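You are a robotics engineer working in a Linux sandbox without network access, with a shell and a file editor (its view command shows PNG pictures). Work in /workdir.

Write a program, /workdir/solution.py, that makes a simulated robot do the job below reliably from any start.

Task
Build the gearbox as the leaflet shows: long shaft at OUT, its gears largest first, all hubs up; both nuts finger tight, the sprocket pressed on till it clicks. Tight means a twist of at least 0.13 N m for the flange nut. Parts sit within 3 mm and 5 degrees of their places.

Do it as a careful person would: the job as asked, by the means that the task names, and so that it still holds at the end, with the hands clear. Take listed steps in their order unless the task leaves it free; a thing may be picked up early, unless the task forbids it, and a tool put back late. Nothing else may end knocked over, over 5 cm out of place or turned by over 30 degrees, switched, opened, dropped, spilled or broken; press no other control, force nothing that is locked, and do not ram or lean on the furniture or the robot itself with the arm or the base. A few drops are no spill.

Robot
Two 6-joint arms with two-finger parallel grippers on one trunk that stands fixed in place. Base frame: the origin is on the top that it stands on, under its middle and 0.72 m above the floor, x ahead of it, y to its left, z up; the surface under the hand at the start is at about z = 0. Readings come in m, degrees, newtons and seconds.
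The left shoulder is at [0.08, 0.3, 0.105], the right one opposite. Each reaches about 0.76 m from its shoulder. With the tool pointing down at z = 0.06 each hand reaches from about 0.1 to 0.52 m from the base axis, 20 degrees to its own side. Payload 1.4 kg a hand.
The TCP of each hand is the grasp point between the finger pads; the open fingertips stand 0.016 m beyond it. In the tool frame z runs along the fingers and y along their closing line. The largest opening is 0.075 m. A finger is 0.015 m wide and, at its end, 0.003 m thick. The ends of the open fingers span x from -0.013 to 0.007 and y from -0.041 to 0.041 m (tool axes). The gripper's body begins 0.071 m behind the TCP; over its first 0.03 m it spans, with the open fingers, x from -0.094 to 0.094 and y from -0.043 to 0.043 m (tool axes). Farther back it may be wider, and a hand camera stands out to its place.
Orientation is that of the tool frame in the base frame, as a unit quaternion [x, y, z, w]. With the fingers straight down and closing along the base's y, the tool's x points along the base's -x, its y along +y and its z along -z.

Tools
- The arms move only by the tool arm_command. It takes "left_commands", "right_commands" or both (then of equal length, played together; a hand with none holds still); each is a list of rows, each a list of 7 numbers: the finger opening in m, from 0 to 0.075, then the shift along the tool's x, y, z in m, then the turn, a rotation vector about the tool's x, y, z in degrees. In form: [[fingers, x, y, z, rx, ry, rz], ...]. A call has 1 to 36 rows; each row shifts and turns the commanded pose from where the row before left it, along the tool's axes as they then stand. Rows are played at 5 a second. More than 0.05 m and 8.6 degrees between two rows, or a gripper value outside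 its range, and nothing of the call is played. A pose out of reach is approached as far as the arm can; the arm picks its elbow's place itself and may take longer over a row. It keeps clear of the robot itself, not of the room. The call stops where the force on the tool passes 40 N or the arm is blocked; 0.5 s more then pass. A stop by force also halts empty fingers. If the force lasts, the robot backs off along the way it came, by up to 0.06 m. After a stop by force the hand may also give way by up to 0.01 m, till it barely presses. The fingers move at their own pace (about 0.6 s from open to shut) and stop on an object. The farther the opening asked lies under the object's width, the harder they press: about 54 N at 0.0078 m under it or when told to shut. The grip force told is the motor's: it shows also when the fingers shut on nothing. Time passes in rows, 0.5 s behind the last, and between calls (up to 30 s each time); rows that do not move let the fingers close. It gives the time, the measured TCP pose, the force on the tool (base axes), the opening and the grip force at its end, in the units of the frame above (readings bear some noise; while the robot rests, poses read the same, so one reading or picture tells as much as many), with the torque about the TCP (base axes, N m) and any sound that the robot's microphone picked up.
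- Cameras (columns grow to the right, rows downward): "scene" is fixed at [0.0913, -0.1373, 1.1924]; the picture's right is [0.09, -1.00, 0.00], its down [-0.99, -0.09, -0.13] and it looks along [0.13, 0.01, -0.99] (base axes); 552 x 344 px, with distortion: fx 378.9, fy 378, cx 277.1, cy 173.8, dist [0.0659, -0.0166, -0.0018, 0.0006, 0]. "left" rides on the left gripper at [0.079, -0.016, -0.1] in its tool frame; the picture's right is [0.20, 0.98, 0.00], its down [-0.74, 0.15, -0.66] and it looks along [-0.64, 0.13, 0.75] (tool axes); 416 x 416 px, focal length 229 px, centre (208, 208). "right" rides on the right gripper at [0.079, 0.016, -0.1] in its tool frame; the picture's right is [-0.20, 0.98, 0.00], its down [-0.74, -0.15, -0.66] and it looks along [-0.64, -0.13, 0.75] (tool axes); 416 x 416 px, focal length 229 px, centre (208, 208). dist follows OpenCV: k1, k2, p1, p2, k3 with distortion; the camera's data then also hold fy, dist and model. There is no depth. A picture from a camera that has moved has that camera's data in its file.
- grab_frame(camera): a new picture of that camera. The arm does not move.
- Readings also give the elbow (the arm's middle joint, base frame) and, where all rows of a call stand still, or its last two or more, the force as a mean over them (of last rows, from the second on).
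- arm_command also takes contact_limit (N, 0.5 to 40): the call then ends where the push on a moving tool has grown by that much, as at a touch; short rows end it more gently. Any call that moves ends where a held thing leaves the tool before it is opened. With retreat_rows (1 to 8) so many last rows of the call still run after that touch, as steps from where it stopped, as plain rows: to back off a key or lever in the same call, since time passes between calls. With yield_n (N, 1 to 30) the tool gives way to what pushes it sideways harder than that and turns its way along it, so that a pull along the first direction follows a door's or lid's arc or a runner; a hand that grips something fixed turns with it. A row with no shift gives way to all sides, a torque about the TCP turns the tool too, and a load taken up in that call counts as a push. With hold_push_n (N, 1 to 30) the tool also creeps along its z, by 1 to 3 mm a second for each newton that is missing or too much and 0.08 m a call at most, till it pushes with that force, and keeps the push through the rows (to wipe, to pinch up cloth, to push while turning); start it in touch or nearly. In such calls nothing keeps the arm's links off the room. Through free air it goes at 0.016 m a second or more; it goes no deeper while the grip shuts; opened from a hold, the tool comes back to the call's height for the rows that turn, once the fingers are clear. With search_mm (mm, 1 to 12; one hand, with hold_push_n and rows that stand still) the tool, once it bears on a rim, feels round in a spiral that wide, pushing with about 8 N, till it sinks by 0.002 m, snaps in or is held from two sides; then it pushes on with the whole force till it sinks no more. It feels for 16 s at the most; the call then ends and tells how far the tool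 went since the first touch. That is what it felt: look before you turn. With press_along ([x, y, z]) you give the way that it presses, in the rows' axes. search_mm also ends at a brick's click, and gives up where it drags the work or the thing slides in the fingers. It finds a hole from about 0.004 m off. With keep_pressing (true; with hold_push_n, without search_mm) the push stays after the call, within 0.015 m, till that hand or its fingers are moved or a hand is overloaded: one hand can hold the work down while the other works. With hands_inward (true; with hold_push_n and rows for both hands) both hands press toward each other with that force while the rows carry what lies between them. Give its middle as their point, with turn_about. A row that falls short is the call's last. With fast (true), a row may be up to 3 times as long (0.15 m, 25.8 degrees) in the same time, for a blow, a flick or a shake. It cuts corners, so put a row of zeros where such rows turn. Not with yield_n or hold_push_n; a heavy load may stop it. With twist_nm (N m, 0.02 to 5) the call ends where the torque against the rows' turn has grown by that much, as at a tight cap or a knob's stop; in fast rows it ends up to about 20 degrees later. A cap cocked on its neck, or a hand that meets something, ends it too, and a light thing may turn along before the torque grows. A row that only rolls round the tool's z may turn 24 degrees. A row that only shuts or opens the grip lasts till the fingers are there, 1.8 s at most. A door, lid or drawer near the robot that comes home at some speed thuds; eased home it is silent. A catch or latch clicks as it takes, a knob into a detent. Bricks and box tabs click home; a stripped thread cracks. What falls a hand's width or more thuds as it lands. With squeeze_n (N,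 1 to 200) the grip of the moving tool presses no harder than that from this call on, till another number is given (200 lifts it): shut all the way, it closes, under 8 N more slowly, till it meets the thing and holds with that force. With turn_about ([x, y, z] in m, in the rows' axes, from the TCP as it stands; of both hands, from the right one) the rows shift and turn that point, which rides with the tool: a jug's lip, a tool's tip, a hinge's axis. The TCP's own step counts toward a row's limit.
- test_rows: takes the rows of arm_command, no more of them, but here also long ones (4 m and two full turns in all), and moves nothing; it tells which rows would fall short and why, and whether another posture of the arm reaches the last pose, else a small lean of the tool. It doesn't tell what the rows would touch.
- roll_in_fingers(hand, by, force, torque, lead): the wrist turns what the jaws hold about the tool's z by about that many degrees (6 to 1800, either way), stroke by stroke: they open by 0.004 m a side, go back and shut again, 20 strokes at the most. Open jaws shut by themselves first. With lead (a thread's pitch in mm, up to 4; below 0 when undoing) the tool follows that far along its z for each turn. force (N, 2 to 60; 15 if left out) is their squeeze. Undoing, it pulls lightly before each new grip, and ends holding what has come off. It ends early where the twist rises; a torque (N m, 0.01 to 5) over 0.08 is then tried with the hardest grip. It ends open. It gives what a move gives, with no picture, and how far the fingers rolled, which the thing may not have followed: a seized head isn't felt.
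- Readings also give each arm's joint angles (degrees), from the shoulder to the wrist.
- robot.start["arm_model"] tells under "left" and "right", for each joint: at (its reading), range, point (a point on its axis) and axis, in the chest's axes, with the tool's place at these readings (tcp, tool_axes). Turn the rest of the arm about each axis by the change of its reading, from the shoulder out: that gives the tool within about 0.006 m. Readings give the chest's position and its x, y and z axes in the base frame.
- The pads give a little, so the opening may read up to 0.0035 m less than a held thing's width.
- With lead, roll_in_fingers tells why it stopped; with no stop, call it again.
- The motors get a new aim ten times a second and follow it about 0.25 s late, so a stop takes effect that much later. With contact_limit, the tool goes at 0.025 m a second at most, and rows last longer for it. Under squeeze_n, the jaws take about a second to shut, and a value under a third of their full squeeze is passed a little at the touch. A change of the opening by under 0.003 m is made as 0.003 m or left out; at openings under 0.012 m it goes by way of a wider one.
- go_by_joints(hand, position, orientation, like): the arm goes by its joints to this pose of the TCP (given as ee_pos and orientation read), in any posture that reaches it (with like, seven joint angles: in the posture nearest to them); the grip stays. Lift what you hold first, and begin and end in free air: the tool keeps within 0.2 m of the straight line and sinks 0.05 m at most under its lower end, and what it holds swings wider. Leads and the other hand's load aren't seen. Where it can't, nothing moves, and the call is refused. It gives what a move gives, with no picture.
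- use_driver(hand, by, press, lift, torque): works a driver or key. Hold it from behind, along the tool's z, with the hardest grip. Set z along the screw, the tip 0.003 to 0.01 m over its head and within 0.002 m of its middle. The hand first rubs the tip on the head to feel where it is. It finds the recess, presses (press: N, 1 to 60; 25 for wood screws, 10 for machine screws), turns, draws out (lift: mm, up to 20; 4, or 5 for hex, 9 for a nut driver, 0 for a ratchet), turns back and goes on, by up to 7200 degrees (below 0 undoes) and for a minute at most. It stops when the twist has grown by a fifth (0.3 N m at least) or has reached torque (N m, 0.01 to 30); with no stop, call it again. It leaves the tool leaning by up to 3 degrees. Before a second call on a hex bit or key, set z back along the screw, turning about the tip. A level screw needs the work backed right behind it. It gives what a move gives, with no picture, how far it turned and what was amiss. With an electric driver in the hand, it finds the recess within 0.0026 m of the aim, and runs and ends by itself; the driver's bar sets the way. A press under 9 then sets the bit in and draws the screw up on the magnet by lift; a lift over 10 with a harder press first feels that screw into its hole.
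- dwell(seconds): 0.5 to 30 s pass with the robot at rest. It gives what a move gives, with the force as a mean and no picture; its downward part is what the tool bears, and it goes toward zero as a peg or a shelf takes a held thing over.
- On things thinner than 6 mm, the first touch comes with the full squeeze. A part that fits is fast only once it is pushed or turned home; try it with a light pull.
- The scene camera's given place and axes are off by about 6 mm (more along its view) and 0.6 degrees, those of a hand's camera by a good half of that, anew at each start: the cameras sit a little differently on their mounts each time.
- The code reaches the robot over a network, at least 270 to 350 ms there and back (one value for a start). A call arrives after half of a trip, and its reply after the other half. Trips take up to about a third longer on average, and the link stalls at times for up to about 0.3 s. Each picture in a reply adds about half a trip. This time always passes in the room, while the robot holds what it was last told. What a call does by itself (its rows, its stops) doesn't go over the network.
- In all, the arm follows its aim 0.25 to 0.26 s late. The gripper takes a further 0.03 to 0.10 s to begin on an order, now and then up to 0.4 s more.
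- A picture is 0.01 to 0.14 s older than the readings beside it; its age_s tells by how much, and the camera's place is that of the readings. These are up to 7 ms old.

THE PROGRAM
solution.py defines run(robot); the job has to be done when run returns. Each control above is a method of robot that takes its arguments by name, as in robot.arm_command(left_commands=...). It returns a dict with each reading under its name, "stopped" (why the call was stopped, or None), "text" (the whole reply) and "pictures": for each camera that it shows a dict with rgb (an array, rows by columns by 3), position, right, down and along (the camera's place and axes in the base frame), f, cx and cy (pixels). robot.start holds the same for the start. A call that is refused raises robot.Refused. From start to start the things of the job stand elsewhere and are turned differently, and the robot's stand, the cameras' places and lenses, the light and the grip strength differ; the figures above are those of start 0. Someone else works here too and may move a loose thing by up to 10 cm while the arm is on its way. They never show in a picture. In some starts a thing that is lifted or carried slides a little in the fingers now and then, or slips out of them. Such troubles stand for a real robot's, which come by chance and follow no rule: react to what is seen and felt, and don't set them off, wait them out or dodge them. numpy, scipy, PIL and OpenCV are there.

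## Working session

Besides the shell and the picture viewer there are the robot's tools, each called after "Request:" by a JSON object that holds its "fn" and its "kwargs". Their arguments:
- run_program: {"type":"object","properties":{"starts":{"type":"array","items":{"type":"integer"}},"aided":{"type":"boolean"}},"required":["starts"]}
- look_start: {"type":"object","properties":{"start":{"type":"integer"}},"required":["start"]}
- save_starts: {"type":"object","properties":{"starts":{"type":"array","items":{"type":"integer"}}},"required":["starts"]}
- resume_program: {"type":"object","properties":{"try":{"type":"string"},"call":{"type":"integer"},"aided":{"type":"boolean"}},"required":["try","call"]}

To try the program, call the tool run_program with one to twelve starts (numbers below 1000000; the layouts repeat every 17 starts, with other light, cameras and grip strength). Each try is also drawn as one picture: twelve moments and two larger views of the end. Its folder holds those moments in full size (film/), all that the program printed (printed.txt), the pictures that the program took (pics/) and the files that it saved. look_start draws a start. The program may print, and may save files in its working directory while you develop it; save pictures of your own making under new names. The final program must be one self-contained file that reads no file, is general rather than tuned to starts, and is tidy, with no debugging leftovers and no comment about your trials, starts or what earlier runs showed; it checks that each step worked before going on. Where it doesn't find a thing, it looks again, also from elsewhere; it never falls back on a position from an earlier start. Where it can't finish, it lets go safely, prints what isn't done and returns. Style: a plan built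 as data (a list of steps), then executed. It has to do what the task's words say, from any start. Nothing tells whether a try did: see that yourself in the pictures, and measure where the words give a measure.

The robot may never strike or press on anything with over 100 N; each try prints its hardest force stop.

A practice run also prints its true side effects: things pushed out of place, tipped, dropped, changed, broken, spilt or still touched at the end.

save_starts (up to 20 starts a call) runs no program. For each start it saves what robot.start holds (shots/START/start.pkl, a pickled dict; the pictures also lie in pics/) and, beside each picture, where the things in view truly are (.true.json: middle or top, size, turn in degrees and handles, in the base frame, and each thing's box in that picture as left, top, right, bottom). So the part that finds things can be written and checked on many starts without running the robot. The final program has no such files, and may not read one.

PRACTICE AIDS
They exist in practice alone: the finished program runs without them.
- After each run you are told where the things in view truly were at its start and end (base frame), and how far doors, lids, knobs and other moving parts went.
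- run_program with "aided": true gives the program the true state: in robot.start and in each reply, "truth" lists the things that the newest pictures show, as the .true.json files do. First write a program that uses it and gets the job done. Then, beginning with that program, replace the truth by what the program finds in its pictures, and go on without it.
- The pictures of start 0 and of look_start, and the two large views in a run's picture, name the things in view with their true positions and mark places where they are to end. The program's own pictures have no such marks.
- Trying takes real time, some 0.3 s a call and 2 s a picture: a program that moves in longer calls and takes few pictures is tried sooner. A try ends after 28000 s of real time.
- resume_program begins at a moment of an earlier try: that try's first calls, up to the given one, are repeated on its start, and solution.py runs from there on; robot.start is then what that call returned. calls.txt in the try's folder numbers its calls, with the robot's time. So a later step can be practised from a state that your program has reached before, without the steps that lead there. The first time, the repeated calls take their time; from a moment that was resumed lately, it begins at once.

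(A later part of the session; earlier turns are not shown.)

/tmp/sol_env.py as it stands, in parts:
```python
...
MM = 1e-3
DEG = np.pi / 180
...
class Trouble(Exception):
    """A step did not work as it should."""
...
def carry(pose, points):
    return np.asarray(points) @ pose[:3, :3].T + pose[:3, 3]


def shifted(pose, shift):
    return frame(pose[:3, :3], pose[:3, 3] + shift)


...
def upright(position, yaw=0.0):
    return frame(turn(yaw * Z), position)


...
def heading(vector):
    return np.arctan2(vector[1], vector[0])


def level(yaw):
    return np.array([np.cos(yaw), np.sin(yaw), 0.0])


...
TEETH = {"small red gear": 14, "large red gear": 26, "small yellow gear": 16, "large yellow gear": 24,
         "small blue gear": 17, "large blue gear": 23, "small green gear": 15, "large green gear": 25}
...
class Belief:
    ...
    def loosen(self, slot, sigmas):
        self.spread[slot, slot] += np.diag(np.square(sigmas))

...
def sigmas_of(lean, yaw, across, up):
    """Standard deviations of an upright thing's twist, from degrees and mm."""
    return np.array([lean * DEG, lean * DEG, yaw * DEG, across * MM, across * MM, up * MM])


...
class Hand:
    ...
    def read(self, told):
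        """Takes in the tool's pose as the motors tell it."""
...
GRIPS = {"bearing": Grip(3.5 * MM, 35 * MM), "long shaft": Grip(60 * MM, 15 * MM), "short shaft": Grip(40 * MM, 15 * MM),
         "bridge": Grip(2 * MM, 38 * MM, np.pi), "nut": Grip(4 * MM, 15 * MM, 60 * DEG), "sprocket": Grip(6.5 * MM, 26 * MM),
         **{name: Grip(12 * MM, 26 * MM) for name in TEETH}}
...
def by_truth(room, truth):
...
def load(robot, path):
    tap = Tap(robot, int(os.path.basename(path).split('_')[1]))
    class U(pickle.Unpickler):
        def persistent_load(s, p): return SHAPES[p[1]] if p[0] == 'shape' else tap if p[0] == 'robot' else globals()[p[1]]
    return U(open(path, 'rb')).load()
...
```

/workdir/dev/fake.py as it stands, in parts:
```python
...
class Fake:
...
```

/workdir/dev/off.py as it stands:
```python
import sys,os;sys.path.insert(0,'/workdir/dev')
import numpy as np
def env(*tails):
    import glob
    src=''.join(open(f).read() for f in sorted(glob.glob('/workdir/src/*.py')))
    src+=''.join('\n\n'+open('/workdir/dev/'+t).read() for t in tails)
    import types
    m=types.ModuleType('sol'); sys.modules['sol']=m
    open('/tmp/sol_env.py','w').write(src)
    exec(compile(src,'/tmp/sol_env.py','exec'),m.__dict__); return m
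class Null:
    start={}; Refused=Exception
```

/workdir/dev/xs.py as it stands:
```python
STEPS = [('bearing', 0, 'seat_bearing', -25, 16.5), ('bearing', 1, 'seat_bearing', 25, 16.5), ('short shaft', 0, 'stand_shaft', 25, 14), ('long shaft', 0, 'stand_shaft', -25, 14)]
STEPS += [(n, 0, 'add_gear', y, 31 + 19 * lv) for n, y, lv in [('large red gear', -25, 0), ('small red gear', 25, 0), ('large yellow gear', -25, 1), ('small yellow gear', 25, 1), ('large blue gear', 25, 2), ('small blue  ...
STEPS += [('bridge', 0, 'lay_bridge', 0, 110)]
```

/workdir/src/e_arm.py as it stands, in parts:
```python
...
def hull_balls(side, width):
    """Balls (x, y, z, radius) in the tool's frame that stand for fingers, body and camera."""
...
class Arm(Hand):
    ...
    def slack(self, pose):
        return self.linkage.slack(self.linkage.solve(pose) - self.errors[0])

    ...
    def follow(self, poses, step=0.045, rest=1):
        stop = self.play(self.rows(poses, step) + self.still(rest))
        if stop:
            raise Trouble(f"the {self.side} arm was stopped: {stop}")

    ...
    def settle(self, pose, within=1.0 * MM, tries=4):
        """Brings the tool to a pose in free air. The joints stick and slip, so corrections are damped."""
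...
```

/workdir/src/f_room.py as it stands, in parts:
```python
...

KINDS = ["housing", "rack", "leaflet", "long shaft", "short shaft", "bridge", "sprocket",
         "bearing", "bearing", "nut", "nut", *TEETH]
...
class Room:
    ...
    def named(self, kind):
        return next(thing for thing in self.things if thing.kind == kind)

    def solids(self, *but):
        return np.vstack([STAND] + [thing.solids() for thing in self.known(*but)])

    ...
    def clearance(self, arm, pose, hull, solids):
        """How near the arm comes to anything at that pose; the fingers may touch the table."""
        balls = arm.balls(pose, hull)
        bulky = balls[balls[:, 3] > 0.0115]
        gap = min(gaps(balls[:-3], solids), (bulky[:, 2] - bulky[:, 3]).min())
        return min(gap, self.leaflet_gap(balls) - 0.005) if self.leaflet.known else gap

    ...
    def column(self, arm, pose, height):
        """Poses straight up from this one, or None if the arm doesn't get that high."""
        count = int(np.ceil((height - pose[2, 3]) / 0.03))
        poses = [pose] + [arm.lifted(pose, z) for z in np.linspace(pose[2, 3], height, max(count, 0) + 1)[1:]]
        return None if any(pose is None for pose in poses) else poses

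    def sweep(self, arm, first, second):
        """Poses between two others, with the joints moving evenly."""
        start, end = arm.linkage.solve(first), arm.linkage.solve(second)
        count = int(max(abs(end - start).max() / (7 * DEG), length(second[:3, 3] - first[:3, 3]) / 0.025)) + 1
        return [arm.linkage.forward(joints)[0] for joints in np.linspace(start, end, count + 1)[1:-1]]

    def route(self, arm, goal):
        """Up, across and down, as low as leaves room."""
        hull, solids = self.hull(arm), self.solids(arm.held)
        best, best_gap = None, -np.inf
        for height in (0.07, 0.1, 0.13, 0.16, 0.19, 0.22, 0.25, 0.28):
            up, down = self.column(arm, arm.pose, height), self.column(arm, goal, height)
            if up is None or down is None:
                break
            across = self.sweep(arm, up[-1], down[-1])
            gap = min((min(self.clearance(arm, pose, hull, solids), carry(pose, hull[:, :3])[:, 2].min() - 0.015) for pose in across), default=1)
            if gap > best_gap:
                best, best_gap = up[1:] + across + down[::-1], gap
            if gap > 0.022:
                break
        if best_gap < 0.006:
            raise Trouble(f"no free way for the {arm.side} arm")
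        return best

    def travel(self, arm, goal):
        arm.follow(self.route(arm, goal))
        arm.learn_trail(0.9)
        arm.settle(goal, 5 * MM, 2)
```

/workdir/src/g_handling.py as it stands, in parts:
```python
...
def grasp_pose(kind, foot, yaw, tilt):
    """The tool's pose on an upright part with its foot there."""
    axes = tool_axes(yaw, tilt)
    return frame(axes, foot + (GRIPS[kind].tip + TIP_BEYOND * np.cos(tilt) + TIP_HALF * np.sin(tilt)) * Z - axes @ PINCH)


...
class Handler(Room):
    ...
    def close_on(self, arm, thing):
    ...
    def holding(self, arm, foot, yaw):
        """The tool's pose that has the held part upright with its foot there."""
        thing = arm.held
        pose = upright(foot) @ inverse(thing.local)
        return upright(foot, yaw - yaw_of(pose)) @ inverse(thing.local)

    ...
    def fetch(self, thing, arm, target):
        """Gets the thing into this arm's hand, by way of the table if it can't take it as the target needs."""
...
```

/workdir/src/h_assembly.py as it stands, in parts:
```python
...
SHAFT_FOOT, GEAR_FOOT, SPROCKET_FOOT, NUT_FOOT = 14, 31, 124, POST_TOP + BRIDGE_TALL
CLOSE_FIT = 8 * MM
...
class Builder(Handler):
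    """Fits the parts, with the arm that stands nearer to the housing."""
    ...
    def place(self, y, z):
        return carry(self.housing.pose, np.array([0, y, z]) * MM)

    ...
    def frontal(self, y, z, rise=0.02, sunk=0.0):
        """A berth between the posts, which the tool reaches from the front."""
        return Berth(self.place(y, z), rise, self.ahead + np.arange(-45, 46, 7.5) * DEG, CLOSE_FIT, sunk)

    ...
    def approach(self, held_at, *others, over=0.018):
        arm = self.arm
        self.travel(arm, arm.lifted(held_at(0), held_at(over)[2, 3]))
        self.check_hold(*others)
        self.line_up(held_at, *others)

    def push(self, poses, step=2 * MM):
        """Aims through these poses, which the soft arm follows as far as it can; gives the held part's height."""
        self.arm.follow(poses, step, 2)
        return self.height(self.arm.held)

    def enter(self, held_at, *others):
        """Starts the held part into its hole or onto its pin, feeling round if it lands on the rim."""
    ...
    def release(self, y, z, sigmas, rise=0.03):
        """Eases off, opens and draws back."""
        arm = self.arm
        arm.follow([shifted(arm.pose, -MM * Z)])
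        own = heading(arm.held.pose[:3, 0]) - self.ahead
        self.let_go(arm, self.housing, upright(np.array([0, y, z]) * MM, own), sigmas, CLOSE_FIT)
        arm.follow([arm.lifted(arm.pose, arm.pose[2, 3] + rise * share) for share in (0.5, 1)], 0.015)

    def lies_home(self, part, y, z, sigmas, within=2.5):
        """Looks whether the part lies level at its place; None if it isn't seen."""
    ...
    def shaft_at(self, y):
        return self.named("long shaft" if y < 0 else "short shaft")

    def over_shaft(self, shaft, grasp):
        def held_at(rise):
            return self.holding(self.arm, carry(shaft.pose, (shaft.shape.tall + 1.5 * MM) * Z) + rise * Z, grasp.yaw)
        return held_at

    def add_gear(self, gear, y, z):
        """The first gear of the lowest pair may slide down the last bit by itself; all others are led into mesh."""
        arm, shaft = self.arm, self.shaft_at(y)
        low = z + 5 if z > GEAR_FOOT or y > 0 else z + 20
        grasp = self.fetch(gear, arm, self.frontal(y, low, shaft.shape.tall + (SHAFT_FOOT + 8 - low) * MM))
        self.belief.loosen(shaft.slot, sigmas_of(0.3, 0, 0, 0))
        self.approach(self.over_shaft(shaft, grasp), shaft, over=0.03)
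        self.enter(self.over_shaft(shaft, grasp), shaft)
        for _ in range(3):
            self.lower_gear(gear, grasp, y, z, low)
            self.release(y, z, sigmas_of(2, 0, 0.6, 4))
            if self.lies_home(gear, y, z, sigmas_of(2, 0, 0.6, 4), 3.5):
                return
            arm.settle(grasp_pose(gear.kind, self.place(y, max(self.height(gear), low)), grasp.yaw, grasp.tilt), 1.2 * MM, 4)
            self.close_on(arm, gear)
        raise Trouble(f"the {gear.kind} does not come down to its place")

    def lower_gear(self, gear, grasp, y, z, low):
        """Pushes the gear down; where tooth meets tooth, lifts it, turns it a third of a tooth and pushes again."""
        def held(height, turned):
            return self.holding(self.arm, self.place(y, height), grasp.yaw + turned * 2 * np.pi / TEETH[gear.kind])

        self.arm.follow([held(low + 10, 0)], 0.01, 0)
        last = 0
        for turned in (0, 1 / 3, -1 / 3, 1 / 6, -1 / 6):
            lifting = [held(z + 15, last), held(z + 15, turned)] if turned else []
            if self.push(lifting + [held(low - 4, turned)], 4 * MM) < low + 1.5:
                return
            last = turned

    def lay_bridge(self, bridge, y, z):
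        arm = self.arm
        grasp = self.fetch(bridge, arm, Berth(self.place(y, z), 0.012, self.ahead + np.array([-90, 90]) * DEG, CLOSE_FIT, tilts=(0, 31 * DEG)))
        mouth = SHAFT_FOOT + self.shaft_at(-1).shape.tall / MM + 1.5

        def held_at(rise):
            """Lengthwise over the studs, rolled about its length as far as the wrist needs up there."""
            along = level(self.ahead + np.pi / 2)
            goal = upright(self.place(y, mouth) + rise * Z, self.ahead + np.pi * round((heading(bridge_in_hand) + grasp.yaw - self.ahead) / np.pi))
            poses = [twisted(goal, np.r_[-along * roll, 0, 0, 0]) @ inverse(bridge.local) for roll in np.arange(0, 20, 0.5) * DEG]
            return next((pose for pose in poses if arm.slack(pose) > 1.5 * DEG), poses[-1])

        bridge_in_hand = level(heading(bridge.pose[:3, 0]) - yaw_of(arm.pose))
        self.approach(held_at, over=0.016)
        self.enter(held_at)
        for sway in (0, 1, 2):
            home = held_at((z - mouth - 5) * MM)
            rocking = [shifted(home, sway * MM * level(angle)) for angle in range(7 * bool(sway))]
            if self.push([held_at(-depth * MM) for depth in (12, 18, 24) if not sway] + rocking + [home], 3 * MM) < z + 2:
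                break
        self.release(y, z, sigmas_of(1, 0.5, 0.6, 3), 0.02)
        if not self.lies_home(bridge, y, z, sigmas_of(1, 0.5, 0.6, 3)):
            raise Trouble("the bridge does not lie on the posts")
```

```bash
cd /workdir; python - <<'E'
import json
T=json.load(open('dev/layouts.json'))
G=[f'{s} {c}-hubbed gear' for s in('small','large') for c in('red','yellow','blue','green')]
for i,p in (('0',[.37,-.40]),('12',[.36,-.30])):
    n=[g for g in G if g not in [t['name'] for t in T[i]]][0]; print(n); T[i].append(dict(name=n,centre=p+[.01],yaw=0,foot_top_z=[0,.019]))
T['3'].append(dict(name='drive sprocket',centre=[.38,-.31,.008],yaw=0,foot_top_z=[0,.015]))
T['13'].append(dict(name='flange nut',centre=[.42,-.33,.008],yaw=0,foot_top_z=[0,.015]))
json.dump(T,open('dev/layouts.json','w'))
E
cd dev; export OMP_NUM_THREADS=1 OPENBLAS_NUM_THREADS=1; (timeout 500 python fake.py "range(0,17,2)" 0 > /tmp/f0.txt 2>&1 & timeout 500 python fake.py "range(1,17,2)" 0 > /tmp/f1.txt 2>&1; wait); cat /tmp/f0.txt /tmp/f1.txt
```

```text
small green-hubbed gear
small yellow-hubbed gear
0 0 t=415 cpu=23 l25+r0 r0 r30 r25 r10 r40 r10 r25 r5 r15 r5 r10 r0
2 0 t=410 cpu=21 l0 [bearing [653. 410.]: found no way to take the bearing] l0 l10 l25 l40 l15 l10 l0+l10 r0+l15 l10 l20 l5
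/workdir/dev/fake.py:31: RuntimeWarning: invalid value encountered in arccos
  def close(arm,th): rb.w=GRIPS[th.kind].width; picks.append('%s%d'%(arm.side[0],np.arccos(-arm.pose[2,2])/DEG+.5)); co(arm,th)
Traceback (most recent call last):
  File "/workdir/dev/fake.py", line 45, in <module>
    for i in eval(sys.argv[1]): trial(i,int(sys.argv[2]) and int(sys.argv[2])*100+i)
                                ~~~~~^^^^^^^^^^^^^^^^^^^^^^^^^^^^^^^^^^^^^^^^^^^^^^^
  File "/workdir/dev/fake.py", line 36, in trial
    try: getattr(room,fn)(th,y,z); out.append('+'.join(picks))
         ~~~~~~~~~~~~~~~~^^^^^^^^
  File "/tmp/sol_env.py", line 1311, in stand_shaft
    grasp = self.fetch(shaft, self.arm, self.frontal(y, z))
  File "/tmp/sol_env.py", line 1162, in fetch
    self.pick(thing, direct[0])
    ~~~~~~~~~^^^^^^^^^^^^^^^^^^
  File "/tmp/sol_env.py", line 1098, in pick
    self.close_on(arm, thing)
    ~~~~~~~~~~~~~^^^^^^^^^^^^
  File "/workdir/dev/fake.py", line 31, in close
    def close(arm,th): rb.w=GRIPS[th.kind].width; picks.append('%s%d'%(arm.side[0],np.arccos(-arm.pose[2,2])/DEG+.5)); co(arm,th)
                                                               ~~~~~~^~~~~~~~~~~~~~~~~~~~~~~~~~~~~~~~~~~~~~~~~~~~~~~
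ValueError: cannot convert float NaN to integer
1 0 t=419 cpu=20 r5 l5+r0 r30 r25 r10 r40 r10 r10 r10 r15 r5 r10 r0
3 0 t=377 cpu=22 l0 l0 l0 l5 [large red gear [  25. -108.]: no free way for the right arm] l0 l15 l5 l5 l20 l5 l10 l0
5 0 t=436 cpu=28 l30 l35+l5 l0 l10 l25 l40 l15 l10 l10 l30 l10 l30 l35+l5
7 0 t=448 cpu=34 l20+r0 l0+r0 r30 r25 r10 r40 r10 r10 r5 r15 r5 r25 r0
9 0 t=376 cpu=10 l40+l0 [bearing [823. 235.]: found no way to take the bearing] l40 l30 l20 l40 l15 l10 l10 l15 l10 l15 l10
11 0 t=415 cpu=17 l0 l0 l0 l5 l25 l0 l15 l5 l5 r0+l10 l5 l10 l20
13 0 t=426 cpu=31 r0 l30+r0 r5 r10 r20 r40 r15 r5 r5 r35 r5 r15 r0
15 0 t=387 cpu=20 l0 l0 l0 l5 l25 l0 l15 l5 l5 l10 l5 l20 l0
```

```bash
cd /workdir/dev; sed -i 's/np.arccos(-arm.pose\[2,2\])/np.arccos(min(1,-arm.pose[2,2]))/' fake.py; cat > t9.py <<'E'
from fake import *
rb=Fake(8); room=Builder(rb); by_truth(room,rb.truth); arm=room.arm
def put(k,y,z): room.named(k).put(room.housing,upright(np.array([0,y,z])*MM),np.zeros(6))
put('long shaft',-25,14);put('short shaft',25,14)
for kind,y,low in (('large red gear',-25,36),('large red gear',-25,51),('small red gear',25,36),('small red gear',25,51),('small yellow gear',25,55),('large yellow gear',-25,55)):
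    print(kind,low); g=room.named(kind)
    for t in range(0,41,5):
        print('  ',t,[int(room.clearance(arm,grasp_pose(kind,room.place(y,low),a*DEG,t*DEG),hull_balls('left',.034),room.solids(g))/MM) for a in range(-45,46,15)], int(arm.slack(grasp_pose(kind,room.place(y,150 if y<0 else 128),0,t*DEG))/DEG))
E
python t9.py
```

```text
large red gear 36
   0 [-6, -6, -6, -6, -6, -6, -7] -13
   5 [-5, -5, -5, -5, -5, -5, -5] -4
   10 [-5, -5, -5, -5, -5, -5, -6] 2
   15 [-2, -2, -2, -2, -2, -2, -5] 9
   20 [-2, -3, -2, -2, -2, -2, -2] 15
   25 [-4, -3, 1, 1, 1, 1, -7] 19
   30 [-6, -2, 1, 3, 3, 2, -6] 21
   35 [-5, -3, 2, 6, 7, 1, -7] 24
   40 [-6, -3, 2, 7, 8, 2, -8] 26
large red gear 51
   0 [-1, 7, 6, 6, 5, 0, -4] -13
   5 [0, 7, 5, 7, 5, 2, -2] -4
   10 [0, 5, 5, 7, 6, 2, -2] 2
   15 [3, 2, 5, 7, 7, 4, 0] 9
   20 [3, 0, 5, 8, 8, 4, 4] 15
   25 [0, 0, 5, 8, 9, 5, 2] 19
   30 [-3, 0, 5, 9, 9, 5, -3] 21
   35 [-5, 0, 6, 9, 9, 5, -3] 24
   40 [-6, 0, 6, 9, 9, 6, -3] 26
small red gear 36
   0 [-7, -6, -5, -3, -1, 3, -3] -2
   5 [-5, -4, -5, -2, -5, -1, -3] 4
   10 [-6, -5, -2, -3, -5, -6, -2] 10
   15 [-5, -6, -2, -3, -3, -8, -8] 17
   20 [-4, -4, -2, -1, -3, -7, -11] 21
   25 [-7, -3, -1, -1, -4, -8, -12] 23
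   30 [-6, -1, 0, 0, -3, -6, -11] 25
   35 [-7, 1, 1, 0, -2, -7, -9] 27
   40 [-8, 2, 2, 1, -2, -6, -11] 29
small red gear 51
   0 [-7, -4, -1, 0, 1, 7, -1] -2
   5 [-5, -3, 0, 0, -2, 5, 0] 4
   10 [-6, -3, 0, 0, -1, 0, 0] 10
   15 [-5, -1, 0, 1, -1, -5, 2] 17
   20 [-4, -1, 1, 1, -1, -4, -2] 21
   25 [1, 0, 2, 1, 0, -5, -6] 23
   30 [-3, 1, 3, 3, 0, -4, -6] 25
   35 [-3, 5, 5, 3, 0, -3, -5] 27
   40 [-3, 6, 6, 5, 1, -4, -6] 29
small yellow gear 55
   0 [-7, -3, 0, 1, 1, 8, 0] -2
   5 [-5, -3, 0, 1, 0, 5, 1] 4
   10 [-6, -2, 1, 1, 0, 0, 2] 10
   15 [-5, -1, 1, 1, 0, -4, 3] 17
   20 [-1, 0, 2, 2, 0, -3, -1] 21
   25 [1, 1, 3, 3, 0, -5, -5] 23
   30 [-1, 3, 5, 4, 0, -4, -6] 25
   35 [-3, 6, 6, 5, 1, -3, -5] 27
   40 [-3, 7, 8, 6, 2, -3, -6] 29
large yellow gear 55
   0 [0, 8, 7, 7, 6, 2, -3] -13
   5 [1, 8, 6, 8, 7, 3, -2] -4
   10 [2, 6, 5, 9, 7, 4, -1] 2
   15 [4, 2, 6, 9, 8, 5, 1] 9
   20 [5, 0, 6, 9, 9, 6, 4] 15
   25 [1, 0, 6, 9, 9, 6, 3] 19
   30 [-2, 0, 7, 9, 9, 6, -1] 21
   35 [-5, 0, 7, 9, 9, 6, -3] 24
   40 [-6, 1, 7, 9, 9, 7, -3] 26
```

```bash
cd /workdir; python - <<'E'
s=open('src/f_room.py').read()
a=s.index("    def route(self"); b=s.index("    def travel(self")
s=s[:a]+'''    def route(self, arm, goal):
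        """Up, across and down, as low as leaves room; drawn in toward the arm's foot if that is needed."""
        hull, solids = self.hull(arm), self.solids(arm.held)
        best, best_gap = None, -np.inf
        for drawn in (0, 0.05, 0.1):
            for height in (0.07, 0.1, 0.13, 0.16, 0.19, 0.22, 0.25, 0.28):
                up, down = self.column(arm, arm.pose, height), self.column(arm, goal, height)
                if up is None or down is None:
                    break
                inner = [shifted(pose, -drawn * level(heading(pose[:3, 3] - arm.linkage.base))) for pose in (up[-1], down[-1])]
                stops = [up[-1], *(pose for pose in inner if drawn and arm.slack(pose) > 2 * DEG), down[-1]]
                across = [pose for first, second in zip(stops, stops[1:]) for pose in self.sweep(arm, first, second) + [second]][:-1]
                gap = min((min(self.clearance(arm, pose, hull, solids), carry(pose, hull[:, :3])[:, 2].min() - 0.015)
                           for pose in across), default=1)
                if gap > best_gap:
                    best, best_gap = up[1:] + across + down[::-1], gap
                if gap > 0.022:
                    return best
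            if best_gap > 0.012:
                break
        if best_gap < 0.004:
            raise Trouble(f"no free way for the {arm.side} arm")
        return best

'''+s[b:]
open('src/f_room.py','w').write(s)
s=open('src/h_assembly.py').read()
a=s.index("    def add_gear(self"); b=s.index("    def lay_bridge(self")
s=s[:a]+'''    def add_gear(self, gear, y, z):
        """The gear at IN comes first and may slide down the last bit; its partner at OUT is led into mesh."""
        arm, shaft = self.arm, self.shaft_at(y)
        low = z + 6 if y < 0 else max(z + 6, 72)
        grasp = self.fetch(gear, arm, self.frontal(y, low, shaft.shape.tall + (SHAFT_FOOT + 8 - low) * MM))
        self.belief.loosen(shaft.slot, sigmas_of(0.3, 0, 0, 0))
        self.approach(self.over_shaft(shaft, grasp), shaft, over=0.03)
        self.enter(self.over_shaft(shaft, grasp), shaft)
        hull, solids = hull_balls(arm.side, GRIPS[gear.kind].width + CLOSE_FIT), self.solids(gear)
        while low > z + 6 and self.clearance(arm, self.holding(arm, self.place(y, low - 6), grasp.yaw), hull, solids) > 2 * MM:
            low -= 2
        for _ in range(3):
            self.lower_gear(gear, grasp, y, low)
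            self.release(y, z, sigmas_of(2, 0, 0.6, 4))
            if self.lies_home(gear, y, z, sigmas_of(2, 0, 0.6, 4), 3.5):
                return
            arm.settle(grasp_pose(gear.kind, self.place(y, max(self.height(gear), low)), grasp.yaw, grasp.tilt), 1.2 * MM, 4)
            self.close_on(arm, gear)
        raise Trouble(f"the {gear.kind} does not come down to its place")

    def lower_gear(self, gear, grasp, y, low):
        """Pushes the gear down; where tooth meets tooth, lifts it, turns it by part of a tooth and pushes again."""
        def held(height, teeth):
            return self.holding(self.arm, self.place(y, height), grasp.yaw + teeth * 2 * np.pi / TEETH[gear.kind])

        self.arm.follow([held(low + 10, 0)], 0.01, 0)
        last = 0
        for teeth in (0, 1 / 3, -1 / 3, 1 / 6, -1 / 6):
            lifting = [held(low + 9, last), held(low + 9, teeth)] if teeth else []
            if self.push(lifting + [held(low - 6, teeth)], 4 * MM) < low + 0.5:
                return
            last = teeth

'''+s[b:]
open('src/h_assembly.py','w').write(s)
s=open('dev/xs.py').read()
s=s.replace("[('large red gear', -25, 0), ('small red gear', 25, 0), ('large yellow gear', -25, 1), ('small yellow gear', 25, 1),","[('small red gear', 25, 0), ('large red gear', -25, 0), ('small yellow gear', 25, 1), ('large yellow gear', -25, 1),")
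open('dev/xs.py','w').write(s)
E
cat > dev/fk.sh <<'E'
#!/bin/bash
cd /workdir/dev; export OMP_NUM_THREADS=1 OPENBLAS_NUM_THREADS=1; (timeout 550 python fake.py "range(0,17,2)" $1 > /tmp/f0.txt 2>&1 & timeout 550 python fake.py "range(1,17,2)" $1 > /tmp/f1.txt 2>&1; wait); cat /tmp/f0.txt /tmp/f1.txt
E
chmod +x dev/fk.sh; dev/fk.sh 1
```

```text
0 100 t=416 cpu=20 l25+r0 r0 r30 r25 r5 r25 r20 r10 r5 r10 r5 r10 r0
2 102 t=406 cpu=18 l0 [bearing [653. 410.]: found no way to take the bearing] l10 l10 l10 l30 l10 l15 l0+l10 r0+l15 l10 l20 l10
4 104 t=400 cpu=13 l0 l0 l0 l10 l10 l35 l10 l15 l10 l20 l10 l10 l5
6 106 t=436 cpu=21 l40 [bearing [676. 404.]: found no way to take the bearing] l0 l10 r40+l10 l25 l10 l15 l10 r0+l15 l10 l15 l5
8 108 t=394 cpu=13 l5 l5 l10 l15 l10 l25 l10 l15 l10 l15 l10 l0+l15 l10
10 110 t=439 cpu=19 l35 l0 l0 l10 l10 l25 l10 l15 l10 r5+l15 l10 l25 l5
12 112 t=448 cpu=19 l0 l5 l0 l5 l5 l25 r0+l5 l15 l5 r0+l10 l5 l20 l0
14 114 t=384 cpu=14 l35 l5 l25 l20 l5 l25 l10 l5 l5 l10 l5 l10 l0
16 116 t=447 cpu=14 l40+r0 l0+r0 r25 r20 r10 r25 r10 r10 r5 r15 r5 r10 r0
1 101 t=423 cpu=14 r5 l5+r0 r30 r25 r5 r25 r10 r10 r10 r10 r5 r10 r0
3 103 t=394 cpu=8 l0 l0 l0 l5 l10 l40 l10 l15 l10 l25 l10 l15 l5
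5 105 t=417 cpu=31 l30 l40+l5 l0 l10 l10 l30 l10 l15 l10 l30 l10 l30 l30
7 107 t=445 cpu=34 l20+r0 l0+r0 r25 r20 r10 r25 r10 r10 r10 r15 r10 r25 r0
9 109 t=374 cpu=9 l40+l0 [bearing [823. 235.]: found no way to take the bearing] l40 l30 l15 l25 l15 l15 l15 l15 l15 l15 l20
11 111 t=413 cpu=15 l0 l0 l0 l5 l10 l25 l10 l15 l5 r0+l15 l5 l15 l20
13 113 t=430 cpu=23 r0 l30+r0 r0 r5 r0 r25 r0 r10 r5 r35 r5 r15 r0
15 115 t=393 cpu=11 l0 l0 l0 l5 l0 l35 l0 l10 l0 l10 l5 l20 l0
```

Request:
{"fn": "run_program", "kwargs": {"starts": [4,15,11,25], "aided": true}}

```text
start 4: the program ran to its end; ended at 669 s after 314 calls; force stops 0; side effects: none; picture: runs/015_start4/film.png
truly, at the start (base frame, m): ball bearing middle [0.505, 0.505, 0.006], turned 150.0 degrees; short input shaft middle [0.51, 0.388, 0.059], turned -90.0 degrees; ball bearing middle [0.138, 0.432, 0.006], turned 80.0 degrees; long output shaft middle [0.51, 0.332, 0.07], turned -90.0 degrees; small red-hubbed gear middle [0.196, 0.237, 0.01], turned 171.0 degrees; large red-hubbed gear middle [0.234, -0.263, 0.01], turned 132.0 degrees; small yellow-hubbed gear middle [0.406, 0.48, 0.01], turned 117.0 degrees; large yellow-hubbed gear middle [0.117, 0.028, 0.01], turned -80.0 degrees; large blue-hubbed gear middle [0.292, 0.507, 0.01], turned -24.0 degrees; small blue-hubbed gear middle [0.321, -0.139, 0.01], turned 85.0 degrees; large green-hubbed gear middle [0.348, 0.362, 0.01], turned 94.0 degrees; small green-hubbed gear middle [0.415, 0.005, 0.01], turned 106.0 degrees; bearing bridge middle [0.191, 0.15, 0.006], turned -165.0 degrees; flange nut middle [0.516, 0.011, 0.006], turned -96.0 degrees; flange nut middle [0.428, -0.051, 0.006], turned -21.0 degrees; drive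 sprocket middle [0.476, -0.216, 0.008], turned 133.0 degrees
truly, at the end (base frame, m): ball bearing middle [0.395, 0.185, 0.022], turned -22.0 degrees; short input shaft middle [0.395, 0.185, 0.067], turned -157.0 degrees; ball bearing middle [0.395, 0.135, 0.022], turned 28.0 degrees; long output shaft middle [0.395, 0.135, 0.078], turned -97.0 degrees; small red-hubbed gear middle [0.196, 0.237, 0.01], turned 171.0 degrees; large red-hubbed gear middle [0.234, -0.263, 0.01], turned 132.0 degrees; small yellow-hubbed gear middle [0.406, 0.48, 0.01], turned 117.0 degrees; large yellow-hubbed gear middle [0.117, 0.028, 0.01], turned -80.0 degrees; small blue-hubbed gear middle [0.321, -0.139, 0.01], turned 85.0 degrees; large green-hubbed gear middle [0.348, 0.362, 0.01], turned 94.0 degrees; small green-hubbed gear middle [0.415, 0.005, 0.01], turned 106.0 degrees; bearing bridge middle [0.395, 0.161, 0.115], turned 90.0 degrees; flange nut middle [0.516, 0.011, 0.006], turned -96.0 degrees; flange nut middle [0.395, 0.248, 0.127], turned 68.0 degrees; drive sprocket middle [0.395, 0.135, 0.132], turned -149.0 degrees; leaflet middle [0.661, 0.096, 0.133], turned -85.0 degrees

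start 15: the program ran to its end; ended at 430 s after 235 calls; force stops 0; side effects: none; picture: runs/015_start15/film.png
truly, at the start (base frame, m): ball bearing middle [0.488, 0.204, 0.006], turned -127.0 degrees; short input shaft middle [0.46, 0.338, 0.059], turned -90.0 degrees; ball bearing middle [0.344, 0.561, 0.006], turned 28.0 degrees; long output shaft middle [0.46, 0.282, 0.07], turned -90.0 degrees; small red-hubbed gear middle [0.269, 0.253, 0.01], turned -87.0 degrees; large red-hubbed gear middle [0.157, -0.23, 0.01], turned 169.0 degrees; small yellow-hubbed gear middle [0.452, 0.482, 0.01], turned 114.0 degrees; large yellow-hubbed gear middle [0.186, -0.096, 0.01], turned 122.0 degrees; large blue-hubbed gear middle [0.198, 0.452, 0.01], turned 113.0 degrees; small blue-hubbed gear middle [0.311, -0.053, 0.01], turned 136.0 degrees; large green-hubbed gear middle [0.351, 0.35, 0.01], turned -123.0 degrees; small green-hubbed gear middle [0.492, -0.001, 0.01], turned 51.0 degrees; bearing bridge middle [0.156, 0.115, 0.006], turned 50.0 degrees; flange nut middle [0.415, -0.233, 0.006], turned 79.0 degrees; flange nut middle [0.46, 0.084, 0.006], turned 66.0 degrees; drive sprocket middle [0.392, -0.304, 0.008], turned -14.0 degrees
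truly, at the end (base frame, m): ball bearing middle [0.345, 0.135, 0.022], turned -44.0 degrees; short input shaft middle [0.345, 0.135, 0.067], turned -165.0 degrees; ball bearing middle [0.345, 0.085, 0.022], turned 19.0 degrees; long output shaft middle [0.345, 0.085, 0.078], turned -119.0 degrees; small red-hubbed gear middle [0.269, 0.253, 0.01], turned -87.0 degrees; large red-hubbed gear middle [0.157, -0.23, 0.01], turned 169.0 degrees; small yellow-hubbed gear middle [0.452, 0.482, 0.01], turned 114.0 degrees; large yellow-hubbed gear middle [0.186, -0.096, 0.01], turned 122.0 degrees; large blue-hubbed gear middle [0.198, 0.452, 0.01], turned 113.0 degrees; small blue-hubbed gear middle [0.311, -0.053, 0.01], turned 136.0 degrees; large green-hubbed gear middle [0.351, 0.35, 0.01], turned -123.0 degrees; small green-hubbed gear middle [0.492, -0.001, 0.01], turned 51.0 degrees; bearing bridge middle [0.345, 0.111, 0.115], turned 90.0 degrees; flange nut middle [0.415, -0.233, 0.006], turned 79.0 degrees; flange nut middle [0.447, 0.002, 0.006], turned 57.0 degrees; drive sprocket middle [0.392, -0.304, 0.008], turned -14.0 degrees

start 11: the program ran to its end; ended at 698 s after 325 calls; force stops 0; side effects: none; picture: runs/015_start11/film.png
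truly, at the start (base frame, m): ball bearing middle [0.231, 0.408, 0.006], turned 125.0 degrees; short input shaft middle [0.46, 0.338, 0.059], turned -90.0 degrees; ball bearing middle [0.463, 0.205, 0.006], turned 80.0 degrees; long output shaft middle [0.46, 0.282, 0.07], turned -90.0 degrees; small red-hubbed gear middle [0.153, 0.162, 0.01], turned -125.0 degrees; large red-hubbed gear middle [0.188, -0.236, 0.01], turned -35.0 degrees; small yellow-hubbed gear middle [0.338, 0.422, 0.01], turned -88.0 degrees; large yellow-hubbed gear middle [0.129, -0.024, 0.01], turned -29.0 degrees; large blue-hubbed gear middle [0.183, 0.327, 0.01], turned 94.0 degrees; small blue-hubbed gear middle [0.399, -0.247, 0.01], turned 23.0 degrees; large green-hubbed gear middle [0.378, 0.289, 0.01], turned -161.0 degrees; small green-hubbed gear middle [0.258, -0.077, 0.01], turned 180.0 degrees; bearing bridge middle [0.407, -0.084, 0.006], turned -90.0 degrees; flange nut middle [0.459, 0.114, 0.006], turned -135.0 degrees; flange nut middle [0.403, -0.312, 0.006], turned -16.0 degrees; drive sprocket middle [0.588, -0.154, 0.008], turned 101.0 degrees
truly, at the end (base frame, m): ball bearing middle [0.345, 0.135, 0.022], turned 58.0 degrees; short input shaft middle [0.345, 0.135, 0.067], turned -168.0 degrees; ball bearing middle [0.345, 0.085, 0.022], turned -176.0 degrees; long output shaft middle [0.345, 0.085, 0.078], turned -121.0 degrees; small red-hubbed gear middle [0.153, 0.162, 0.01], turned -125.0 degrees; large red-hubbed gear middle [0.188, -0.236, 0.01], turned -35.0 degrees; large yellow-hubbed gear middle [0.129, -0.024, 0.01], turned -29.0 degrees; large blue-hubbed gear middle [0.183, 0.327, 0.01], turned 94.0 degrees; small blue-hubbed gear middle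 [0.399, -0.247, 0.01], turned 22.0 degrees; large green-hubbed gear middle [0.378, 0.289, 0.01], turned -161.0 degrees; small green-hubbed gear middle [0.258, -0.077, 0.01], turned 180.0 degrees; bearing bridge middle [0.345, 0.11, 0.115], turned -90.0 degrees; flange nut middle [0.459, 0.114, 0.006], turned -135.0 degrees; flange nut middle [0.345, 0.198, 0.127], turned 108.0 degrees; drive sprocket middle [0.345, 0.085, 0.132], turned 124.0 degrees; leaflet middle [0.609, 0.104, 0.133], turned -89.0 degrees

start 25: the program ran to its end; ended at 455 s after 241 calls; force stops 0; side effects: none; picture: runs/015_start25/film.png
truly, at the start (base frame, m): ball bearing middle [0.516, 0.235, 0.006], turned -165.0 degrees; short input shaft middle [0.51, 0.388, 0.059], turned -90.0 degrees; ball bearing middle [0.404, 0.345, 0.006], turned -112.0 degrees; long output shaft middle [0.51, 0.332, 0.07], turned -90.0 degrees; small red-hubbed gear middle [0.225, 0.36, 0.01], turned -116.0 degrees; large red-hubbed gear middle [0.284, -0.083, 0.01], turned -109.0 degrees; small yellow-hubbed gear middle [0.351, 0.458, 0.01], turned -151.0 degrees; large yellow-hubbed gear middle [0.118, 0.013, 0.01], turned 79.0 degrees; large blue-hubbed gear middle [0.232, 0.447, 0.01], turned 46.0 degrees; small blue-hubbed gear middle [0.39, -0.068, 0.01], turned -39.0 degrees; large green-hubbed gear middle [0.306, 0.308, 0.01], turned -87.0 degrees; small green-hubbed gear middle [0.379, 0.014, 0.01], turned 134.0 degrees; bearing bridge middle [0.25, 0.132, 0.006], turned 82.0 degrees; flange nut middle [0.512, 0.111, 0.006], turned -123.0 degrees; flange nut middle [0.559, 0.127, 0.006], turned 4.0 degrees; drive sprocket middle [0.555, -0.238, 0.008], turned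 158.0 degrees
truly, at the end (base frame, m): ball bearing middle [0.395, 0.185, 0.022], turned -149.0 degrees; short input shaft middle [0.395, 0.185, 0.067], turned 143.0 degrees; ball bearing middle [0.395, 0.135, 0.022], turned -67.0 degrees; long output shaft middle [0.395, 0.135, 0.078], turned -97.0 degrees; large red-hubbed gear middle [0.284, -0.083, 0.01], turned -109.0 degrees; small yellow-hubbed gear middle [0.351, 0.458, 0.01], turned -151.0 degrees; large yellow-hubbed gear middle [0.118, 0.013, 0.01], turned 79.0 degrees; small blue-hubbed gear middle [0.39, -0.068, 0.01], turned -39.0 degrees; large green-hubbed gear middle [0.306, 0.308, 0.01], turned -87.0 degrees; small green-hubbed gear middle [0.379, 0.014, 0.01], turned 134.0 degrees; bearing bridge middle [0.395, 0.16, 0.115], turned 90.0 degrees; flange nut middle [0.512, 0.111, 0.006], turned -123.0 degrees; flange nut middle [0.347, 0.207, 0.02], turned -82.0 degrees; drive sprocket middle [0.395, 0.135, 0.132], turned -101.0 degrees; leaflet middle [0.688, 0.175, 0.133], turned -90.0 degrees; clogged filter element middle [0.365, -0.805, 0.038], turned -90.0 degrees
```

```bash
cd /workdir; awk 'NR%5==0' /tmp/load.txt; for d in runs/015_*; do echo $d; ls --time-style=+%T -l $d | grep -E "state|solution" | awk '{printf "%s %s; ",$6,$7}'; echo; done
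```

```text
03:11:04 0.67 0.87 0.50 2/147 2943 649
03:12:44 0.58 0.76 0.50 3/148 2974 649
03:14:24 0.29 0.61 0.47 2/148 3004 654
03:16:05 0.37 0.57 0.47 1/139 3045 495
03:17:45 0.11 0.43 0.43 1/138 3084 476
03:19:25 0.24 0.38 0.41 2/139 3115 470
runs/015_start11
03:09:56 solution.py; 03:12:53 state_110_long-shaft.pkl; 03:13:23 state_132_bridge.pkl; 03:10:22 state_16_cal.pkl; 03:14:51 state_187_nut-hover.pkl; 03:18:14 state_274_nut.pkl; 03:19:36 state_318_sprocket-hover.pkl; 03:19:50 state_325_sprocket.pkl; 03:11:11 state_44_bearing.pkl; 03:11:42 state_63_bearing.pkl; 03:12:22 state_89_short-shaft.pkl; 
runs/015_start15
03:09:56 solution.py; 03:13:07 state_118_short-shaft.pkl; 03:13:47 state_148_long-shaft.pkl; 03:14:21 state_169_bridge.pkl; 03:10:21 state_16_cal.pkl; 03:11:01 state_39_bearing.pkl; 03:11:40 state_61_bearing.pkl; 
runs/015_start25
03:09:58 solution.py; 03:12:56 state_115_long-shaft.pkl; 03:13:33 state_141_bridge.pkl; 03:14:07 state_165_nut-hover.pkl; 03:10:22 state_16_cal.pkl; 03:14:41 state_181_nut.pkl; 03:15:50 state_234_sprocket-hover.pkl; 03:16:00 state_241_sprocket.pkl; 03:11:07 state_42_bearing.pkl; 03:11:38 state_63_bearing.pkl; 03:12:22 state_88_short-shaft.pkl; 
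runs/015_start4
03:09:58 solution.py; 03:12:58 state_100_short-shaft.pkl; 03:13:31 state_121_long-shaft.pkl; 03:14:22 state_153_bridge.pkl; 03:10:24 state_16_cal.pkl; 03:14:52 state_174_nut-hover.pkl; 03:18:25 state_261_nut.pkl; 03:19:42 state_307_sprocket-hover.pkl; 03:19:57 state_314_sprocket.pkl; 03:11:32 state_52_bearing.pkl; 03:12:15 state_73_bearing.pkl; 
```

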